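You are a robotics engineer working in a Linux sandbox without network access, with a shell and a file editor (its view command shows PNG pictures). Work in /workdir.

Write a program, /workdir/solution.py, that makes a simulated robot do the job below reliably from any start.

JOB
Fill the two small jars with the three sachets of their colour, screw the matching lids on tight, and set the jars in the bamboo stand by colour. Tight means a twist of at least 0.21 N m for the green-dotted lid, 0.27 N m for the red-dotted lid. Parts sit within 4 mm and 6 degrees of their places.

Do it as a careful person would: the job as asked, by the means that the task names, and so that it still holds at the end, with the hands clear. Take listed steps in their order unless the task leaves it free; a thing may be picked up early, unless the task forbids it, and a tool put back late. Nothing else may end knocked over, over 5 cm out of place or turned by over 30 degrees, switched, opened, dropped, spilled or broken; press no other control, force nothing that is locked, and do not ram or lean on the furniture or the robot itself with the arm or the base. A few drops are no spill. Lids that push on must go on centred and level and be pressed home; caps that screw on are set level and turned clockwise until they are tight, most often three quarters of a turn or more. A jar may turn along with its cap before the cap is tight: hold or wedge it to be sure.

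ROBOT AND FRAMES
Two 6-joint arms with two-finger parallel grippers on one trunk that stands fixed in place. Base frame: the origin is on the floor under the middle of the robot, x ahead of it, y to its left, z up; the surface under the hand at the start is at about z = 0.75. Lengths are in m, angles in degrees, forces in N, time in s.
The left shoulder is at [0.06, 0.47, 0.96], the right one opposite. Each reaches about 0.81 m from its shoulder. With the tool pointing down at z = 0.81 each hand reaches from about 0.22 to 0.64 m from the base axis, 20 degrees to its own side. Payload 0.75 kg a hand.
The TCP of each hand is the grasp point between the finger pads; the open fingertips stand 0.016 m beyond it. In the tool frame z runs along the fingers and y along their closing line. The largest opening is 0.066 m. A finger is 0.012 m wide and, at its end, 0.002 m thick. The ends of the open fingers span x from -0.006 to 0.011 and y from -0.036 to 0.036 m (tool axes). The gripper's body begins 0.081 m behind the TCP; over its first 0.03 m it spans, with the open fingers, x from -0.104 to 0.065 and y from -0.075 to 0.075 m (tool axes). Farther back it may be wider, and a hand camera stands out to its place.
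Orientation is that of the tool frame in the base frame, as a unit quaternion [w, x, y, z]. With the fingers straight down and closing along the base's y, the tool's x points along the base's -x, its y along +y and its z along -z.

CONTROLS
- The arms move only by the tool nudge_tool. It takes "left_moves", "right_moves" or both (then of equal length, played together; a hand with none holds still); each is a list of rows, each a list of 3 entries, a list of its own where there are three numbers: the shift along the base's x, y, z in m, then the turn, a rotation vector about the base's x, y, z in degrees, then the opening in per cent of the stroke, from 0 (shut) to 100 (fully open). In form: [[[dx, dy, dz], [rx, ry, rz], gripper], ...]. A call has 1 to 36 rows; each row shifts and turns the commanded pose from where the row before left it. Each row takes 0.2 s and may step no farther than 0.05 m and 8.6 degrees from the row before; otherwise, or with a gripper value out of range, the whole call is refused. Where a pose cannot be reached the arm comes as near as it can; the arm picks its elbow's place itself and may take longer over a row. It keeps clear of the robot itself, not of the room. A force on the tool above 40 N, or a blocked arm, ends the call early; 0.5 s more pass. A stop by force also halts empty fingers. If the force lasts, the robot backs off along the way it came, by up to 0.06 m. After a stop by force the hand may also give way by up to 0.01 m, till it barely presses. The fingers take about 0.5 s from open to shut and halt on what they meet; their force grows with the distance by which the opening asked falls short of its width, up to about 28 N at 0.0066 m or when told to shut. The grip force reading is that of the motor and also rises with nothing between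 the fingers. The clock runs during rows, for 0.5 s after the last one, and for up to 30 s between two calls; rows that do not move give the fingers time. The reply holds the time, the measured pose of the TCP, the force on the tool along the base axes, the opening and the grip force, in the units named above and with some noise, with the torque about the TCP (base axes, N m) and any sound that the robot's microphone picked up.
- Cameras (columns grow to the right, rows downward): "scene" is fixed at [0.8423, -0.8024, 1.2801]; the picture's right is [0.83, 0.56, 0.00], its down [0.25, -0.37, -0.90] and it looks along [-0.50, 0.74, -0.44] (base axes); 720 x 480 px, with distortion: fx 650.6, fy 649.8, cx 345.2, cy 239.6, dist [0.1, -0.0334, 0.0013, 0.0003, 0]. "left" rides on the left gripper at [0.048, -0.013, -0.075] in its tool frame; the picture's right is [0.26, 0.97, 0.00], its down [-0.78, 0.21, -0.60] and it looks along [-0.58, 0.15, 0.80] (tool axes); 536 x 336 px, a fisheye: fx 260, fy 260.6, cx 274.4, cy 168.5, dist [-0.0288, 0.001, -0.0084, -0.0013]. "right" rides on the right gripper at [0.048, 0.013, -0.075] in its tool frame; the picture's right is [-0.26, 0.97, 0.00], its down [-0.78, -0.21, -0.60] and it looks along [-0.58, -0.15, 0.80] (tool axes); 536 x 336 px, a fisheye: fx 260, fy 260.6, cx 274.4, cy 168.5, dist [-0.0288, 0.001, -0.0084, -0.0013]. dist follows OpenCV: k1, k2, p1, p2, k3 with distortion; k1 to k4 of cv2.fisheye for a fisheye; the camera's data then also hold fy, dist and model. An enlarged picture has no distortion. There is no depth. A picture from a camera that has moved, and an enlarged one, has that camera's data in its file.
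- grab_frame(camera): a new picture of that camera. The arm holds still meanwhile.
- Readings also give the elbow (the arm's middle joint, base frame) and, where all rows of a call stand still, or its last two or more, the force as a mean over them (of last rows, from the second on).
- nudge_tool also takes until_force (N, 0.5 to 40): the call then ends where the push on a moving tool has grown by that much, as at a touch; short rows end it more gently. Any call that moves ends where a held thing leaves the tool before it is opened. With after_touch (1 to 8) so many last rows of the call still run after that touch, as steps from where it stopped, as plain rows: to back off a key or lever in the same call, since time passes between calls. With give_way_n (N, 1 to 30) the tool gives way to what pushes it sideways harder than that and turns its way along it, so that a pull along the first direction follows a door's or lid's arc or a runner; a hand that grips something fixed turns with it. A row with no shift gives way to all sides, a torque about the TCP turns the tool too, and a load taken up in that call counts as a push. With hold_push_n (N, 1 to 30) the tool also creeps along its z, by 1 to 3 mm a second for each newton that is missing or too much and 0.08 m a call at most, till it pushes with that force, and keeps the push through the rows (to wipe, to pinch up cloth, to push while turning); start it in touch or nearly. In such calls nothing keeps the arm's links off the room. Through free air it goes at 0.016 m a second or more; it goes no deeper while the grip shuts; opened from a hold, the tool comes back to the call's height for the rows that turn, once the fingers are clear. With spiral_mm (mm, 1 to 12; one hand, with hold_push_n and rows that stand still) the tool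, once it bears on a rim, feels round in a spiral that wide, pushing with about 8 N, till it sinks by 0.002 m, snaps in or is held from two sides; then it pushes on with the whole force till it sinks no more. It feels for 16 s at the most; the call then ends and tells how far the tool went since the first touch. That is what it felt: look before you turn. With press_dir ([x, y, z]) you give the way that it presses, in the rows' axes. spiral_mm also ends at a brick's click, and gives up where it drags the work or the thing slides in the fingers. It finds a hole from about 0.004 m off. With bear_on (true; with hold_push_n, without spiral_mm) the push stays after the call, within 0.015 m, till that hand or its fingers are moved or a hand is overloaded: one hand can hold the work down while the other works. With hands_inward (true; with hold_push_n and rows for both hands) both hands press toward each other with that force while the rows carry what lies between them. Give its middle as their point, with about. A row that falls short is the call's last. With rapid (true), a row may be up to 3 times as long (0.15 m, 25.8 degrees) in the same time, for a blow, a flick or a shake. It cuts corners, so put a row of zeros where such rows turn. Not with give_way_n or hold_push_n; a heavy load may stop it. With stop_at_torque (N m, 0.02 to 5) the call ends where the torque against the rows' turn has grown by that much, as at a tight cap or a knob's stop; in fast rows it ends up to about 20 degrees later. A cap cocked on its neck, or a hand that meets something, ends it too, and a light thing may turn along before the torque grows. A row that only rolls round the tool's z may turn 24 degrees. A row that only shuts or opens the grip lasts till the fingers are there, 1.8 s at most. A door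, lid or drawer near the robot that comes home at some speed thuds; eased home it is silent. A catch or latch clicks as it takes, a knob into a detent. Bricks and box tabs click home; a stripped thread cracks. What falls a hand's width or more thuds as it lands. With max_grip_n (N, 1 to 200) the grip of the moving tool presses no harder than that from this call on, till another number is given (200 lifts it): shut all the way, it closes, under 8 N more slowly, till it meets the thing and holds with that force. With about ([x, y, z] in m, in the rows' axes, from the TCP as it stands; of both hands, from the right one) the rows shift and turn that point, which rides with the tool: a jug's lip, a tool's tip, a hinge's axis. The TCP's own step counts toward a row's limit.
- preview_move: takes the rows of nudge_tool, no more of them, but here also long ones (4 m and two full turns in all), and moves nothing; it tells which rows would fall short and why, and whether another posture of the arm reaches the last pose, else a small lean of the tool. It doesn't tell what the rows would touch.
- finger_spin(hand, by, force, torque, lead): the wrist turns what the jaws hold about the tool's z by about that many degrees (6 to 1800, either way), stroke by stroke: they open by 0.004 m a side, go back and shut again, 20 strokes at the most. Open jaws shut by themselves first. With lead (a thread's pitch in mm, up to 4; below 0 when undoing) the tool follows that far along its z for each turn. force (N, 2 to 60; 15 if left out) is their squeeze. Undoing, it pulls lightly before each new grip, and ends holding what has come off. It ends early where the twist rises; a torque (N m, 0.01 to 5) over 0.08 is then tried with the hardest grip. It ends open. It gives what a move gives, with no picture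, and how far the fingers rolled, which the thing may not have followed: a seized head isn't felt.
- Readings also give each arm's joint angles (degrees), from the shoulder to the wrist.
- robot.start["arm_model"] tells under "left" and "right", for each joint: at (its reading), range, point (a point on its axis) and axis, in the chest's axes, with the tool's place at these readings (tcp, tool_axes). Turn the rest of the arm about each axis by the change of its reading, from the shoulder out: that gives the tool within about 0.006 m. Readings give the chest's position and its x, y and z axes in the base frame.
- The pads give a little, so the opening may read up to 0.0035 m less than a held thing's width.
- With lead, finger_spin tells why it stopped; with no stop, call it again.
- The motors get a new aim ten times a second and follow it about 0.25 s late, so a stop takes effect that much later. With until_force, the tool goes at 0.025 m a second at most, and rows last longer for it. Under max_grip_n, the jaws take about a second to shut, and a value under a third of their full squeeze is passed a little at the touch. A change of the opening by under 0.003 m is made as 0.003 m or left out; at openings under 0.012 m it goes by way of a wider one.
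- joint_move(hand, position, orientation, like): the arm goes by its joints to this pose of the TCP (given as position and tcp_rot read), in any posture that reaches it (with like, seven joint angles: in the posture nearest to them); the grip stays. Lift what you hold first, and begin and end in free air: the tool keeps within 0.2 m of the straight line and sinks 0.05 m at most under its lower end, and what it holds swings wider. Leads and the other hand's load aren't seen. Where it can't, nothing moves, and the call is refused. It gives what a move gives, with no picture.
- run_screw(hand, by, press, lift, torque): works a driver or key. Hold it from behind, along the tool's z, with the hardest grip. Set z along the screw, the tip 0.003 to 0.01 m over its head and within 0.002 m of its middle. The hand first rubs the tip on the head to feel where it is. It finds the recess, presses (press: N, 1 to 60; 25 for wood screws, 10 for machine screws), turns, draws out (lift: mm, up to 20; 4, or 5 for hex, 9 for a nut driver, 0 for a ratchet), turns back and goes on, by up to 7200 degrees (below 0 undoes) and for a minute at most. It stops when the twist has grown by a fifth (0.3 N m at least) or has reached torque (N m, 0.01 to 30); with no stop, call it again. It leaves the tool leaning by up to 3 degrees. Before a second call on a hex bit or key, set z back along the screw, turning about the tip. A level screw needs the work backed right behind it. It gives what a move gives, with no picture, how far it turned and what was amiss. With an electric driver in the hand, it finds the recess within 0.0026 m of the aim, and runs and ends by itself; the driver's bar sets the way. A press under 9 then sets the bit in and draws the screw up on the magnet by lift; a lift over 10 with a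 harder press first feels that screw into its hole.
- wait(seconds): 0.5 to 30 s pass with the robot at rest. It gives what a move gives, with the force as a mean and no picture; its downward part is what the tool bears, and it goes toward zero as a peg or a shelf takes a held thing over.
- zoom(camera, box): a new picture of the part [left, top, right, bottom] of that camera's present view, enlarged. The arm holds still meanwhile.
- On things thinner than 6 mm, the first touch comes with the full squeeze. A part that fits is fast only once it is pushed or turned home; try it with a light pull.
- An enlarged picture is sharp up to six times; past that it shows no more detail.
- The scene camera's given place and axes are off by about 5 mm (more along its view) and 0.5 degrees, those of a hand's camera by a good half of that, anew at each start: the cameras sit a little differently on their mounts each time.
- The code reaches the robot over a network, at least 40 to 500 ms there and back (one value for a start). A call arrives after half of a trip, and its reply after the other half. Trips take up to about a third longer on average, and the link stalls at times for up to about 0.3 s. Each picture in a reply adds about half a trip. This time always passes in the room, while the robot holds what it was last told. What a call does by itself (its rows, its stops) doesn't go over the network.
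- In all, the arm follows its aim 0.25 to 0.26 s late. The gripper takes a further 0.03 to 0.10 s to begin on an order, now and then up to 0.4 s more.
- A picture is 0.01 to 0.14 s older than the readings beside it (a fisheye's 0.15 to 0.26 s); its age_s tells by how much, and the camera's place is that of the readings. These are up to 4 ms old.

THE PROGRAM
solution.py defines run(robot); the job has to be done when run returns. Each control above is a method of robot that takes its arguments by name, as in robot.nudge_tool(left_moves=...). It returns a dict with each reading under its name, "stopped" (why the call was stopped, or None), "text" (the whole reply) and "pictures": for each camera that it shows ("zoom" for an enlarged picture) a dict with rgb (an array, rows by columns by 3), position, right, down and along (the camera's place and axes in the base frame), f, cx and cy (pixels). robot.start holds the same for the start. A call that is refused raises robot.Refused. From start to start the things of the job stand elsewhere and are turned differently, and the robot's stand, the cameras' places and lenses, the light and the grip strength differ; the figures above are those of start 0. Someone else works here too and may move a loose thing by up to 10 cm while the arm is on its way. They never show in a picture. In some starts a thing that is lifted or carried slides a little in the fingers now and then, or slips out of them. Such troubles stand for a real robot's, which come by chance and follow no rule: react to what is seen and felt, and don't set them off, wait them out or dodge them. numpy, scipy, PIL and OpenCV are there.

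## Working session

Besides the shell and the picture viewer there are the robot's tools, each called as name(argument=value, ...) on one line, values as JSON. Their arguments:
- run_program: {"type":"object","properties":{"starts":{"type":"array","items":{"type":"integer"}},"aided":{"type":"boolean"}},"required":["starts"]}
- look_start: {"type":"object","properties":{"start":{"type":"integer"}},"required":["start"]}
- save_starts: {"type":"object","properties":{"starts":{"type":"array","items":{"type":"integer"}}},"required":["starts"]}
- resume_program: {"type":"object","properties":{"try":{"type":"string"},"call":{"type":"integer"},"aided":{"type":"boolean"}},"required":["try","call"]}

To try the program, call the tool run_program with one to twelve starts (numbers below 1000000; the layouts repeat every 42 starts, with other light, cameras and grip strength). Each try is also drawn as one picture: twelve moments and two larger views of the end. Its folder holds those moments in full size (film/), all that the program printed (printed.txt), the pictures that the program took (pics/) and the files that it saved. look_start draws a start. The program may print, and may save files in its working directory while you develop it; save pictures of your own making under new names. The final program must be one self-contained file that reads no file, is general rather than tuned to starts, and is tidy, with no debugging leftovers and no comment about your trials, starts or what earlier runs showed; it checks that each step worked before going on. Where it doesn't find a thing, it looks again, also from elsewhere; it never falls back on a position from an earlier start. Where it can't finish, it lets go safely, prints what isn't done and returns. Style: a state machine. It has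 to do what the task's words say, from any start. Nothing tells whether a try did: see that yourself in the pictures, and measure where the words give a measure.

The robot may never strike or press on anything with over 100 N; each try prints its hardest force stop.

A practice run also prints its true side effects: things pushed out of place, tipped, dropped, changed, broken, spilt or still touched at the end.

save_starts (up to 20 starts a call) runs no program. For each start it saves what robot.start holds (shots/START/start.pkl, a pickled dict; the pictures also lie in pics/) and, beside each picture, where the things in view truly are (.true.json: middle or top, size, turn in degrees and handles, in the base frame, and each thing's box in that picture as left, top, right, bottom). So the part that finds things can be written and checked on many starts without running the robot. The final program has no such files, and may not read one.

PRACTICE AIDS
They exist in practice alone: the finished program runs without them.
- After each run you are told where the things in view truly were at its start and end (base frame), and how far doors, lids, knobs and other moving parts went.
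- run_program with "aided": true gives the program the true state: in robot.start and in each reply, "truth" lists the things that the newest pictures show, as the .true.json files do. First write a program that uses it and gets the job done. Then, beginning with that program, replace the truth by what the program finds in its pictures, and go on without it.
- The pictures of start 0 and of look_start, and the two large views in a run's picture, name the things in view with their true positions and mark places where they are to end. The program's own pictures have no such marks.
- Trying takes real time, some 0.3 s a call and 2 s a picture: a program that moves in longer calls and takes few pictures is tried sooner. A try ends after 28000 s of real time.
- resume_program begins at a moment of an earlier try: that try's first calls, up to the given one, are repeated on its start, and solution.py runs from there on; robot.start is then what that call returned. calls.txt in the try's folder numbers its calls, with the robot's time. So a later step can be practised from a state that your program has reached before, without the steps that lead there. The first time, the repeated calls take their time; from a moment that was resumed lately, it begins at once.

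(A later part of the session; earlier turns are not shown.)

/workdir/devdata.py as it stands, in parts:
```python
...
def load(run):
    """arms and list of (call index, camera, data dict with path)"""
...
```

View /workdir/tmp/lay1.png

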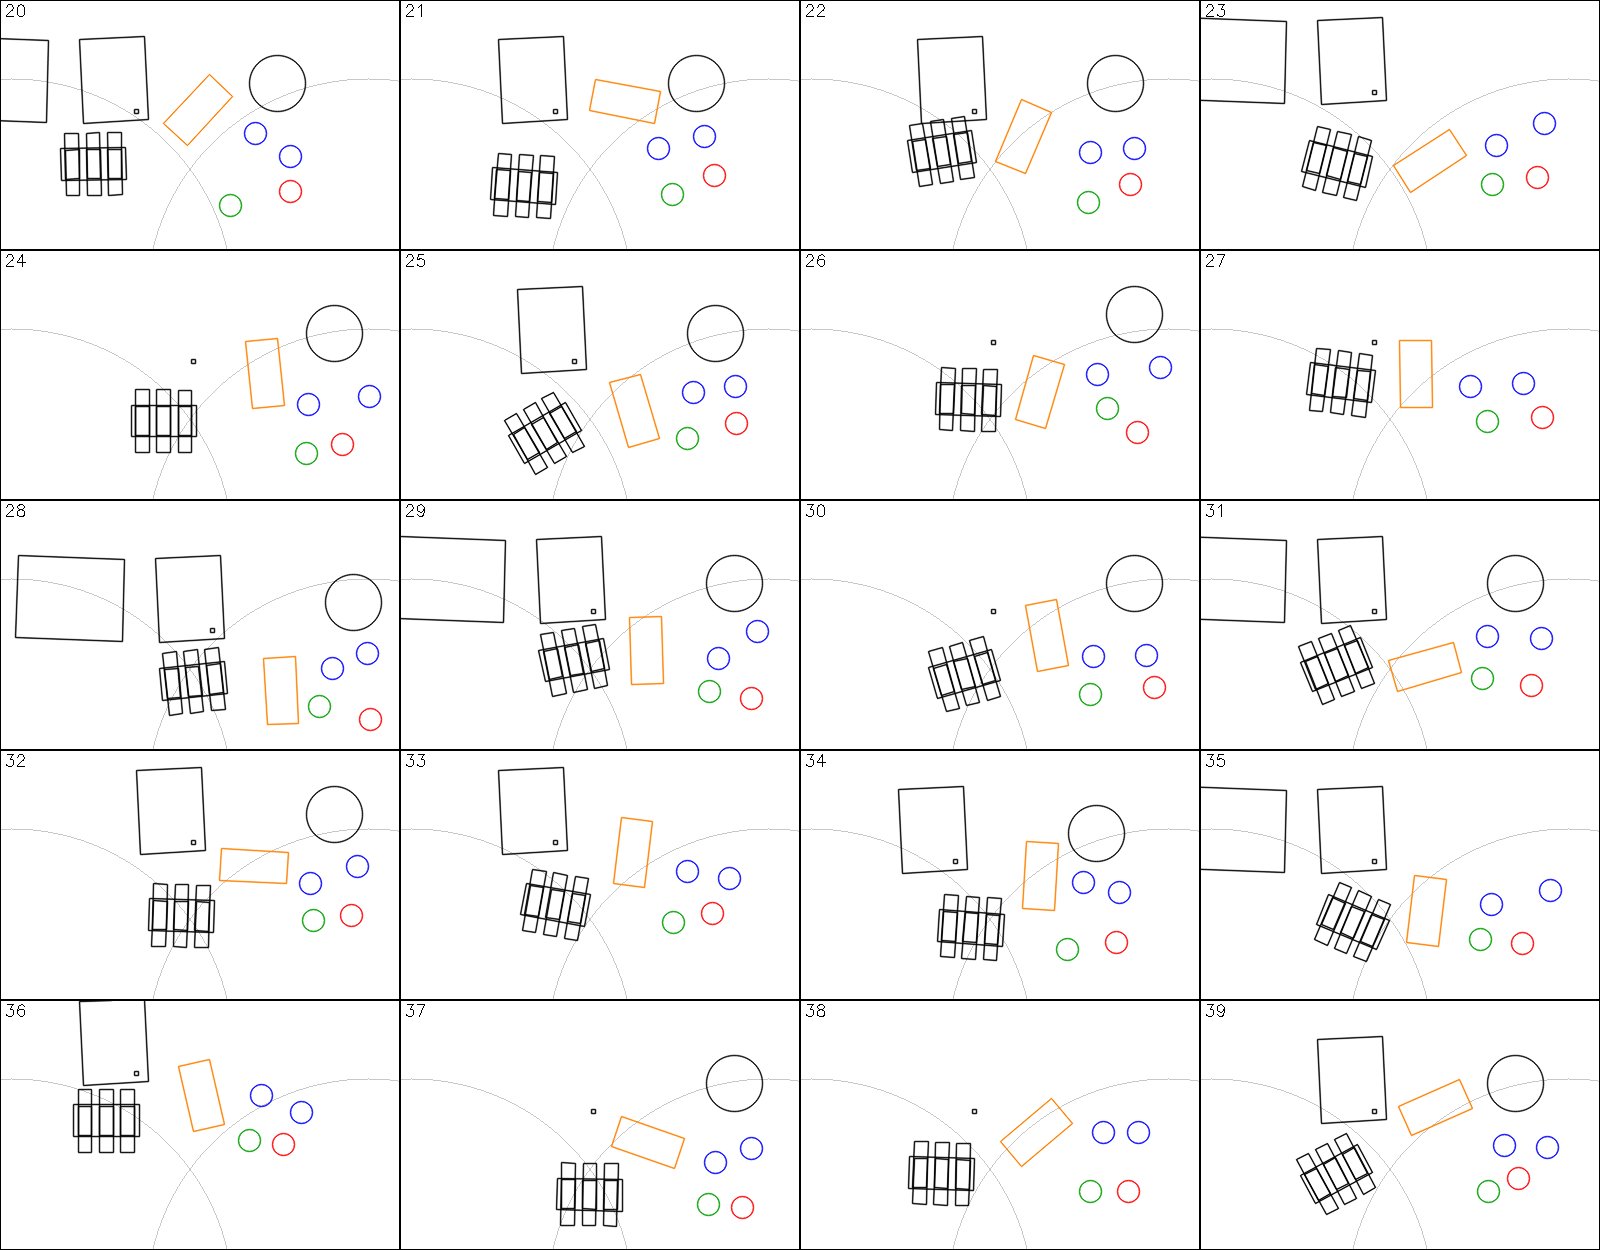

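```bash
cd /workdir && awk '/^def body/{p=1} p' runs/015_start2/solution.py; echo ------; awk '/^def side_take/{p=1} p' runs/015_start2/solution.py | sed -n '6,200p' | head -60
```

```text
def body(robot):
    w=setup(robot); L,R=w.L,w.R
    L.move(shifted(L.pose,Z*0.02))
    calibrate(w,R,[*w.lids.values(),w.stand],(w.lids['red'].at(0)+w.lids['green'].at(0))/2)
    fix_jars(w)
    for jar in w.jars.values(): see_jar(w,R,jar)
    c=w.rack.at(0.025); b=L.bearing(c); yaw=w.rack.place[2]; first=True
    for y,pitch,d,sl in((b,0,0.34,15),(yaw,10,0.32,15),(b+45*DEG,15,0.32,15),(b,35,0.32,15),(yaw,35,0.30,15)):
        g=view_pose(L,c,d,y,pitch*DEG,sl*DEG); L.move(g)
        if first: fingers(w,L); first=False
        sight(w,L,w.rack); sight(w,L,w.stand)
    P=35*DEG
    for col,pks,tl in(('red',(1,2,5),15),('green',(0,4,3),0)):
        jar=w.jars[col]; home=on_table(jar.place,R.bearing(jar.at(0))); H=side_take(w,jar)@frame(axes=rot(-Z*np.pi/2)); home=home@frame(axes=rot(-Z*np.pi/2))
        J=frame((0.35,-0.07,TABLE+0.03),rot(Z*-38*DEG)@rot(-X*tl*DEG)); G=inverse(H)
        R.move(shifted(home,Z*0.15)@G,shifted(J,Z*0.12)@G,J@G,within=MM); show(R,J@G,'station'); J=R.pose@H
        def tool(n,z,lean=0,x=0): return J@frame((x,n,z),rot(-X*lean*DEG))@S
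        S=frame(Z*0.11,tool_axes(0,P)); L.move(tool(0,0.15),within=MM)
        p=L.zoom(apply(J,Z*0.09),0.06); s=jar.fit(p,J,0.015); print('left sees jar',s.cover,(inverse(J)@s.pose)[:3,3]*1000,apply(inverse(J)@s.pose,Z*0.077)*1000,(inverse(J)@s.pose)[:3,2]/DEG)
        if s.cover>0.4: JL=shifted(J,J[:3,:3]@((apply(inverse(J)@s.pose,Z*0.077))*[1,1,0])); J=JL
        dump(w,col)
        for k,pk in enumerate(pks):
            foot=w.rack.pose@frame(POCKETS[pk]+Z*0.006)
            L.grip=36; L.move(shifted(foot@S,Z*0.16),shifted(foot@S,Z*0.045),within=MM)
            g=foot@S; L.move(g,within=MM,speed=0.05); S=inverse(foot)@L.pose; S[1,3]=0; S[:3,:3]=tool_axes(0,P)
            L.set_grip(0,8); show(L,g,'shut')
            L.move(shifted(g,Z*0.06),speed=0.06); L.move(shifted(g,Z*0.19))
            g=tool(-0.002,0.146); L.move(tool(-0.002,0.165),g,within=0.7*MM); show(L,g,'over'); L.look(); R.look(); injar(snap(w,L,apply(J,Z*0.15)),J)
            n=(0,-0.004,-0.007)[k]
            g=tool(n,0.129); L.move(tool(-0.002,0.129),g,speed=0.02); show(L,g,'entry')
            g=tool(n,0.112); L.move(g,speed=0.02); show(L,g,'past')
            g=tool(n,0.045) if tl else tool((-0.002,-0.007,-0.011)[k],0.045,5); L.move(g,speed=0.04); show(L,g,'in'); injar(snap(w,L,apply(J,Z*0.1)),J)
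            L.set_grip(0.02); L.move(shifted(g,J[:3,2]*0.05)); L.zoom(apply(J,Z*0.125),0.035); R.look(); injar(snap(w,L,apply(J,Z*0.1)),J)
            S=frame(Z*0.11,tool_axes(0,P)); L.move(tool(0,0.15))
        L.move(shifted(w.rack.pose@S,Z*0.16))
        R.move(shifted(J,Z*0.12)@G,shifted(home,Z*0.15)@G,shifted(home,Z*0.01)@G); R.move(home@G,speed=0.02,learn=False); R.set_grip(0.066); R.move(shifted(home,Z*0.16)@G,speed=0.08); injar(snap(w,L,apply(home,Z*0.1)),home)
        R.swing(frame(R.pose[:3,3],tool_axes(R.bearing(jar.at(0)),40*DEG)))
def run(robot): dev_run(robot,body)
------
def body(robot):
    w=setup(robot); L,R=w.L,w.R
    L.move(shifted(L.pose,Z*0.02))
    calibrate(w,R,[*w.lids.values(),w.stand],(w.lids['red'].at(0)+w.lids['green'].at(0))/2)
    fix_jars(w)
    for jar in w.jars.values(): see_jar(w,R,jar)
    c=w.rack.at(0.025); b=L.bearing(c); yaw=w.rack.place[2]; first=True
    for y,pitch,d,sl in((b,0,0.34,15),(yaw,10,0.32,15),(b+45*DEG,15,0.32,15),(b,35,0.32,15),(yaw,35,0.30,15)):
        g=view_pose(L,c,d,y,pitch*DEG,sl*DEG); L.move(g)
        if first: fingers(w,L); first=False
        sight(w,L,w.rack); sight(w,L,w.stand)
    P=35*DEG
    for col,pks,tl in(('red',(1,2,5),15),('green',(0,4,3),0)):
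        jar=w.jars[col]; home=on_table(jar.place,R.bearing(jar.at(0))); H=side_take(w,jar)@frame(axes=rot(-Z*np.pi/2)); home=home@frame(axes=rot(-Z*np.pi/2))
        J=frame((0.35,-0.07,TABLE+0.03),rot(Z*-38*DEG)@rot(-X*tl*DEG)); G=inverse(H)
        R.move(shifted(home,Z*0.15)@G,shifted(J,Z*0.12)@G,J@G,within=MM); show(R,J@G,'station'); J=R.pose@H
        def tool(n,z,lean=0,x=0): return J@frame((x,n,z),rot(-X*lean*DEG))@S
        S=frame(Z*0.11,tool_axes(0,P)); L.move(tool(0,0.15),within=MM)
        p=L.zoom(apply(J,Z*0.09),0.06); s=jar.fit(p,J,0.015); print('left sees jar',s.cover,(inverse(J)@s.pose)[:3,3]*1000,apply(inverse(J)@s.pose,Z*0.077)*1000,(inverse(J)@s.pose)[:3,2]/DEG)
        if s.cover>0.4: JL=shifted(J,J[:3,:3]@((apply(inverse(J)@s.pose,Z*0.077))*[1,1,0])); J=JL
        dump(w,col)
        for k,pk in enumerate(pks):
            foot=w.rack.pose@frame(POCKETS[pk]+Z*0.006)
            L.grip=36; L.move(shifted(foot@S,Z*0.16),shifted(foot@S,Z*0.045),within=MM)
            g=foot@S; L.move(g,within=MM,speed=0.05); S=inverse(foot)@L.pose; S[1,3]=0; S[:3,:3]=tool_axes(0,P)
            L.set_grip(0,8); show(L,g,'shut')
            L.move(shifted(g,Z*0.06),speed=0.06); L.move(shifted(g,Z*0.19))
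            g=tool(-0.002,0.146); L.move(tool(-0.002,0.165),g,within=0.7*MM); show(L,g,'over'); L.look(); R.look(); injar(snap(w,L,apply(J,Z*0.15)),J)
            n=(0,-0.004,-0.007)[k]
            g=tool(n,0.129); L.move(tool(-0.002,0.129),g,speed=0.02); show(L,g,'entry')
            g=tool(n,0.112); L.move(g,speed=0.02); show(L,g,'past')
            g=tool(n,0.045) if tl else tool((-0.002,-0.007,-0.011)[k],0.045,5); L.move(g,speed=0.04); show(L,g,'in'); injar(snap(w,L,apply(J,Z*0.1)),J)
            L.set_grip(0.02); L.move(shifted(g,J[:3,2]*0.05)); L.zoom(apply(J,Z*0.125),0.035); R.look(); injar(snap(w,L,apply(J,Z*0.1)),J)
            S=frame(Z*0.11,tool_axes(0,P)); L.move(tool(0,0.15))
        L.move(shifted(w.rack.pose@S,Z*0.16))
        R.move(shifted(J,Z*0.12)@G,shifted(home,Z*0.15)@G,shifted(home,Z*0.01)@G); R.move(home@G,speed=0.02,learn=False); R.set_grip(0.066); R.move(shifted(home,Z*0.16)@G,speed=0.08); injar(snap(w,L,apply(home,Z*0.1)),home)
        R.swing(frame(R.pose[:3,3],tool_axes(R.bearing(jar.at(0)),40*DEG)))
def run(robot): dev_run(robot,body)
```

```bash
cd /workdir && for r in 010 012; do echo "=== $r"; awk '/^def preview/{p=1} p' runs/${r}_start2/solution.py | sed -n '6,200p' | cut -c1-260 | head -70; done; cat runs/012_start2/out.txt | cut -c1-220 | head -50
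```

```text
=== 010
def body(robot):
    w=setup(robot); R=w.R; L=w.L
    L.move(frame((0.3,0.3,1.05),tool_axes(0)))
    mid=(w.lids['red'].at(0)+w.lids['green'].at(0))/2
    calibrate(w,R,[*w.lids.values(),w.stand],mid); fix_jars(w)
    c='red'; lid,jar=w.lids[c],w.jars[c]
    R.move(frame((0.3,-0.35,1.02),tool_axes(0)))
    calibrate(w,L,[w.stand],np.array([0.36,0.0,0.76]))
    L.move(frame((0.3,0.25,1.05),tool_axes(0)))
    see_jar(w,R,jar)
    spot=(0.36,-0.08); carry_jar(w,jar,spot); see_jar(w,R,jar)
    R.move(frame((0.3,-0.35,1.0),tool_axes(0)))
    yaw=-70*DEG; ax=tool_axes(yaw,85*DEG)
    g=frame(jar.at(0.22)-level(yaw)*0.03,ax); L.swing(g); show(L,g,'swung')
    first=True
    for x,y in((0.30,-0.05),(0.36,-0.08),(0.42,-0.08),(0.33,-0.18)):
        for yw in(-40,-55,-70,-85):
            a=tool_axes(yw*DEG,85*DEG); zs=np.arange(0.90,0.80,-0.005)
            r=preview(L,[frame((x,y,0.95),a)]+[frame((x,y,z),a) for z in zs])
            if first: print(r['text'][:900]); first=False
            import re
            m=re.search(r'row (\d+)',r['text']); print('keep',x,y,yw,'wrist',np.array([x,y,0])-a[:,2]*0.2,zs[int(m.group(1))-2] if m else None, r['text'][m.start():m.start()+90] if m else '')
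    g=frame(jar.at(0.17)-level(yaw)*0.03,ax); L.move(g,within=MM); show(L,g); L.look(); sight(w,L,jar)
    g=frame(jar.at(0.12)-level(yaw)*0.03,ax); L.move(g,within=MM); show(L,g); L.look(); sight(w,L,jar,0.01)
    g=frame(jar.at(0.09)-level(yaw)*0.03,ax); print(L.move(g,within=MM,speed=0.04)); show(L,g); L.look(); sight(w,L,jar,0.01)
    g=frame(jar.at(0.09)-level(yaw)*0.006,ax); print(L.move(g,within=MM,speed=0.04)); show(L,g); L.look(); print(state(w,lid,jar))
    L.set_grip(0); show(L,g,'hold'); print(state(w,lid,jar)); L.look()
    see_jar(w,R,jar)
    pick_lid(w,lid,R.bearing(lid.at(0))+0*DEG); held(w,lid)
    yaw=R.bearing(jar.at(0))+100*DEG
    g=frame(jar.at(0.17),tool_axes(yaw)); print(R.move(shifted(g,Z*0.03),g,within=MM)); show(R,g); h=held(w,lid); snap(w,R,r=0.2); L.look()
    g=frame(jar.at(0.160),tool_axes(yaw)); print(R.move(g,within=0.7*MM,speed=0.03)); show(R,g)
    g=frame(jar.at(0.1445),tool_axes(yaw)); print(R.move(g,speed=0.02,learn=False)); show(R,g); print(state(w,lid,jar)); L.look()
    for i in range(30):
        st=R.send([R.command@twist([0,0,0.00008,0,0,(20 if i<4 else 5)*DEG])]); r=R.reading
        print(i,'roll %.1f lag %.1f'%(R.joints[5]/DEG,(R.solve(R.command,R.joints)[5]-R.joints[5])/DEG),'TR',r['right_wrist_torque'][2],'TL',r['left_wrist_torque'][2],'Fz',r['right_force'][2],R.opening,state(w,lid,jar),[(k,r[k]) for k in r if k not in robot.st
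        if st: break
    L.look(); R.look()
def run(robot): dev_run(robot,body)
=== 012
def body(robot):
    print([k for k in robot.start])
    def st():
        T=robot.zoom(camera='scene',box=[200,200,500,400])['truth']; out=''
        for t in T:
            if ('lid' in t['name'] or t['name']=='small jar') and np.linalg.norm(np.array(t['centre'][:2])-[.362,-.076])<0.04: out+=' %s %s y%d t%d'%(t['name'][-3:],[round(1000*x) for x in t['centre']],t['yaw'],t['tilt'])
        return out
    def pr(i,r): print(i,'roll',r['right_joint angles'][-1],'TR',r['right_wrist_torque'][2],'TL',r['left_wrist_torque'][2],'Fz',r['right_force'][2],r['right_opening'],r['right_position'][2],st(),[(k,r[k]) for k in r if k not in robot.start and 'allow' not in k
    O=[0,0,0]; A=unit(np.array([-0.17757091773627026, 0.14936635359660647, -4.99461292410008]))
    pr('back',robot.nudge_tool(right_moves=[[O,O,100]]*3+[[O,(-20*A).tolist(),100]]*13)); pr('shut',robot.nudge_tool(right_moves=[[O,O,0]]*3))
    hi=0
    for i in range(45):
        step=4 if hi else 10
        r=robot.nudge_tool(right_moves=[[[0,0,-0.00001*step],(step*A).tolist(),0]]); pr(i,r)
        hi+=r['right_wrist_torque'][2]>0.17
        if r['stopped'] or r['right_joint angles'][-1]>160 or hi>20: break
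def run(robot): dev_run(robot,body)
['stopped', 'text', 'time_s', 'left_position', 'left_tcp_rot', 'left_force', 'left_wrist_torque', 'left_opening', 'left_grasp_force', 'left_joint angles', 'left_elbow', 'right_position', 'right_tcp_rot', 'right_force', '
back roll -149.0 TR 0.03 TL -0.03 Fz 2.3 0.066 0.8872  jar [362, -75, 817] y28 t0 lid [362, -75, 881] y-177 t0 [] 
shut roll -149.3 TR -0.04 TL -0.05 Fz 7.5 0.0583 0.887  jar [362, -75, 817] y28 t0 lid [362, -75, 881] y-177 t0 [] 
0 roll -140.2 TR 0.1 TL -0.02 Fz -0.5 0.0583 0.887  jar [362, -76, 817] y28 t0 lid [362, -76, 881] y174 t0 [] 
1 roll -130.1 TR 0.1 TL 0.01 Fz 0.7 0.0583 0.8869  jar [362, -76, 817] y28 t0 lid [362, -76, 881] y164 t0 [] 
2 roll -119.9 TR 0.13 TL 0.0 Fz 2.1 0.0583 0.8868  jar [362, -76, 817] y28 t0 lid [362, -76, 881] y154 t0 [] 
3 roll -109.9 TR 0.1 TL -0.05 Fz 4.8 0.0583 0.8866  jar [361, -76, 817] y28 t0 lid [361, -76, 881] y144 t0 [] 
4 roll -100.1 TR 0.06 TL -0.01 Fz 2.9 0.0583 0.8866  jar [361, -76, 817] y28 t0 lid [361, -76, 881] y134 t0 [] 
5 roll -89.8 TR 0.11 TL 0.03 Fz 2.4 0.0583 0.8864  jar [361, -76, 817] y28 t0 lid [360, -76, 881] y124 t0 [] 
6 roll -80.1 TR 0.09 TL 0.02 Fz 2.0 0.0583 0.8863  jar [360, -77, 817] y28 t0 lid [360, -77, 880] y114 t0 [] 
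7 roll -70.4 TR 0.13 TL -0.06 Fz 0.8 0.0583 0.8862  jar [360, -77, 817] y28 t0 lid [360, -77, 880] y104 t0 [] 
8 roll -60.4 TR 0.1 TL -0.06 Fz 0.5 0.0583 0.8861  jar [359, -77, 817] y28 t0 lid [359, -77, 880] y94 t0 [] 
9 roll -49.9 TR 0.06 TL -0.04 Fz 0.8 0.0583 0.886  jar [359, -77, 817] y27 t0 lid [359, -77, 880] y84 t0 [] 
10 roll -40.4 TR 0.08 TL -0.04 Fz 2.6 0.0583 0.8859  jar [358, -78, 817] y27 t0 lid [358, -78, 880] y74 t0 [] 
11 roll -30.3 TR 0.11 TL 0.02 Fz 1.5 0.0583 0.8859  jar [358, -78, 817] y27 t0 lid [358, -78, 880] y64 t0 [] 
12 roll -20.1 TR 0.1 TL 0.01 Fz 0.8 0.0583 0.8858  jar [358, -78, 817] y27 t0 lid [358, -78, 880] y54 t0 [] 
13 roll -10.3 TR 0.05 TL 0.0 Fz -0.7 0.0583 0.8857  jar [358, -78, 817] y27 t0 lid [358, -78, 880] y44 t0 [] 
14 roll -0.6 TR 0.23 TL -0.08 Fz 2.6 0.0583 0.8855  jar [358, -78, 817] y27 t0 lid [357, -78, 880] y34 t0 [] 
15 roll 3.0 TR 0.36 TL -0.21 Fz 0.5 0.0583 0.8853  jar [358, -78, 817] y27 t0 lid [357, -78, 880] y31 t0 [] 
16 roll 6.6 TR 0.42 TL -0.23 Fz -0.9 0.0583 0.8852  jar [358, -78, 817] y27 t0 lid [357, -78, 879] y27 t0 [] 
17 roll 10.6 TR 0.48 TL -0.29 Fz 1.2 0.0583 0.8852  jar [357, -78, 817] y27 t0 lid [357, -78, 879] y23 t0 [] 
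18 roll 14.2 TR 0.56 TL -0.35 Fz 1.2 0.0583 0.8852  jar [357, -78, 817] y27 t0 lid [357, -78, 879] y20 t0 [] 
19 roll 18.4 TR 0.56 TL -0.39 Fz 4.4 0.0583 0.8851  jar [357, -78, 817] y27 t0 lid [357, -78, 879] y15 t0 [] 
20 roll 21.4 TR 0.71 TL -0.55 Fz 3.0 0.0583 0.8853  jar [357, -78, 817] y27 t0 lid [357, -78, 879] y12 t0 [] 
21 roll 25.6 TR 0.68 TL -0.55 Fz 3.5 0.0586 0.8852  jar [357, -78, 817] y27 t0 lid [357, -78, 879] y12 t0 [] 
22 roll 29.9 TR 0.61 TL -0.45 Fz 2.3 0.0586 0.8851  jar [357, -78, 817] y27 t0 lid [357, -78, 879] y12 t0 [] 
23 roll 34.2 TR 0.43 TL -0.4 Fz 2.1 0.0583 0.8849  jar [357, -78, 817] y27 t0 lid [357, -78, 879] y12 t0 [] 
24 roll 38.5 TR 0.5 TL -0.35 Fz -0.1 0.0573 0.8848  jar [358, -78, 817] y27 t0 lid [357, -78, 879] y12 t0 [] 
25 roll 41.4 TR 0.85 TL -0.71 Fz 2.7 0.057 0.8846  jar [357, -78, 817] y27 t0 lid [357, -78, 879] y12 t0 [] 
26 roll 46.3 TR 0.53 TL -0.44 Fz 6.6 0.057 0.8848  jar [357, -76, 817] y22 t0 lid [357, -76, 879] y7 t0 [] 
27 roll 50.4 TR 0.55 TL -0.49 Fz -0.8 0.057 0.8848  jar [355, -75, 817] y18 t0 lid [355, -75, 879] y3 t0 [] 
28 roll 53.6 TR 0.73 TL -0.66 Fz 3.0 0.057 0.8848  jar [354, -73, 817] y15 t0 lid [354, -74, 879] y0 t0 [] 
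29 roll 57.5 TR 0.82 TL -0.75 Fz -0.2 0.057 0.8848  jar [354, -73, 817] y11 t0 lid [354, -73, 879] y-4 t0 [] 
30 roll 62.0 TR 0.61 TL -0.5 Fz 1.9 0.057 0.8849  jar [353, -72, 817] y7 t0 lid [353, -72, 879] y-8 t0 [] 
31 roll 66.1 TR 0.57 TL -0.46 Fz 0.2 0.057 0.8847  jar [352, -70, 817] y3 t1 lid [352, -71, 880] y-12 t0 [] 
32 roll 69.3 TR 0.81 TL -0.78 Fz 0.0 0.057 0.8849  jar [351, -70, 817] y0 t0 lid [351, -70, 880] y-15 t0 [] 
33 roll 73.3 TR 0.71 TL -0.54 Fz -0.5 0.0573 0.8848  jar [351, -69, 817] y-5 t0 lid [351, -70, 880] y-19 t0 [] 
34 roll 78.2 TR 0.57 TL -0.64 Fz 0.5 0.0573 0.885  jar [350, -68, 817] y-9 t1 lid [350, -69, 880] y-23 t1 [] 
```

```bash
cd /workdir && mkdir -p old && cp -r src old/src_v1 && cp lib.py old/lib_v1.py && head -c 1500 runs/016_start2/calls.txt; echo; python3 - <<'E'
import pickle
log=pickle.load(open('runs/015_start2/log.pkl','rb'))
print(log[2][2]['text'][:1500])
st=pickle.load(open('runs/015_start2/start.pkl','rb'))
print(st['arm_model']['left'])
print({k:v for k,v in st['pictures']['left'].items() if k!='rgb'})
E
cat runs/015_start2/printed.txt | head -20
```

```text
1 3.5 s nudge_tool
2 7.1 s nudge_tool
3 8.2 s nudge_tool
4 9.4 s nudge_tool
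5 10.6 s nudge_tool
6 11.8 s nudge_tool
7 13.0 s nudge_tool
8 14.2 s nudge_tool
9 15.3 s nudge_tool
10 17.1 s nudge_tool
11 18.9 s nudge_tool
12 20.7 s nudge_tool
13 21.9 s nudge_tool
14 23.1 s nudge_tool
15 24.3 s nudge_tool
16 25.7 s nudge_tool
17 26.8 s nudge_tool
18 28.0 s nudge_tool
19 29.2 s nudge_tool
20 31.0 s nudge_tool
21 32.8 s nudge_tool
22 34.6 s nudge_tool
23 35.8 s nudge_tool
24 36.9 s nudge_tool
25 38.1 s nudge_tool
26 39.3 s nudge_tool
27 40.5 s nudge_tool
28 41.7 s nudge_tool
29 42.9 s nudge_tool
30 44.7 s nudge_tool
31 46.4 s nudge_tool
32 48.2 s nudge_tool
33 49.4 s nudge_tool
34 50.6 s nudge_tool
35 51.8 s nudge_tool
36 53.0 s nudge_tool
37 54.2 s nudge_tool
38 55.3 s nudge_tool
39 56.5 s nudge_tool
40 58.3 s nudge_tool
41 60.1 s nudge_tool
42 61.9 s nudge_tool
43 63.2 s nudge_tool
44 64.3 s nudge_tool
45 65.5 s nudge_tool
46 66.7 s nudge_tool
47 67.9 s nudge_tool
48 69.1 s nudge_tool
49 70.4 s nudge_tool
50 72.2 s nudge_tool
51 73.9 s nudge_tool
52 75.7 s nudge_tool
53 76.9 s nudge_tool
54 78.1 s nudge_tool
55 79.5 s nudge_tool
56 80.6 s nudge_tool
57 81.8 s nudge_tool
58 83.0 s nudge_tool
59 84.2 s nudge_tool
60 85.9 s nudge_tool
61 87.7 s nudge_tool
62 89.5 s nudge_tool
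63 90.7 s nudge_tool
64 91.9 s nudge_tool
65 93.0 s nudge_tool
66 94.2 s nudge_tool
67 95.4 s nudge_tool
68 96.6 s nudge_tool
69 97.8 s nudge_tool
70 99.6 s nudge_tool
71 101.4 s nudge_tool
72 103.2 s nudge_tool
time_s: 4.1
left_position: [0.3246, 0.1414, 1.053]
left_tcp_rot: [-0.005, 0.0, 1.0, 0.008]
left_force: [-8.0, 9.4, -4.7]
left_wrist_torque: [-0.18, -0.16, 0.01]
left_opening: 0.066
left_grasp_force: 0.0
left_joint angles: [51.2, 13.1, 0.0, 74.2, 0.0, 93.8, 51.1]
left_elbow: [0.139, 0.3718, 1.2389]
right_position: [0.3154, -0.3224, 0.9639]
right_tcp_rot: [-0.002, -0.26, 0.966, 0.0]
right_force: [9.7, 6.3, 2.1]
right_wrist_torque: [-0.21, 0.27, 0.01]
right_opening: 0.066
right_grasp_force: 0.1
right_joint angles: [29.9, -8.7, 0.0, 118.5, 0.2, 70.4, -0.3]
right_elbow: [0.072, -0.463, 1.2661]
right joints allow a turn about the tool's z of: [170.0, -170.0]
chest position: [-0.0001, -0.0001, 0.9601]
chest axes: [[1.0, 0.0, 0.0], [0.0, 1.0, 0.0], [0.0, 0.0, 1.0]]
{'at': [51.16, 12.99, 0.0, 77.74, -0.05, 90.08, 51.07], 'range': [[-175.0, 175.0], [-104.0, 70.0], [0.0, 0.0], [2.0, 178.0], [-175.0, 175.0], [-105.0, 126.0], [-175.0, 175.0]], 'point': [[0.06, 0.47, -0.048], [0.06, 0.47, 0.0], [0.06, 0.47, 0.0], [0.1387, 0.3723, 0.2789], [0.2641, 0.2165, 0.2764], [0.3268, 0.1387, 0.2751], [0.326, 0.1399, 0.1704]], 'axis': [[0.0, 0.0, -1.0], [0.7789, 0.6272, 0.0], [0.0, 0.0, 0.0], [0.7789, 0.6272, 0.0], [-0.6272, 0.7788, 0.0128], [0.7789, 0.6272, 0.0008], [0.0082, -0.0115, 0.9999]], 'slides': [False, False, False, False, False, False, False], 'tcp': [0.3253, 0.1409, 0.0754], 'tool_axes': [[-1.0, 0.0007, 0.0074], [0.0008, 0.9999, 0.0115], [-0.0074, 0.0115, -0.9999]]}
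{'position': array([0.2774, 0.1279, 1.1097]), 'right': array([-0.2555,  0.9667,  0.014 ]), 'down': array([0.7803, 0.1977, 0.5933]), 'along': array([ 0.5708,  0.1625, -0.8048]), 'f': 260.0, 'cx': 274.4, 'cy': 168.5, 'fy': 260.6, 'dist': array([-0.0288,  0.001 , -0.0084, -0.0013]), 'model': 'fisheye', 'age_s': 0.193}
```

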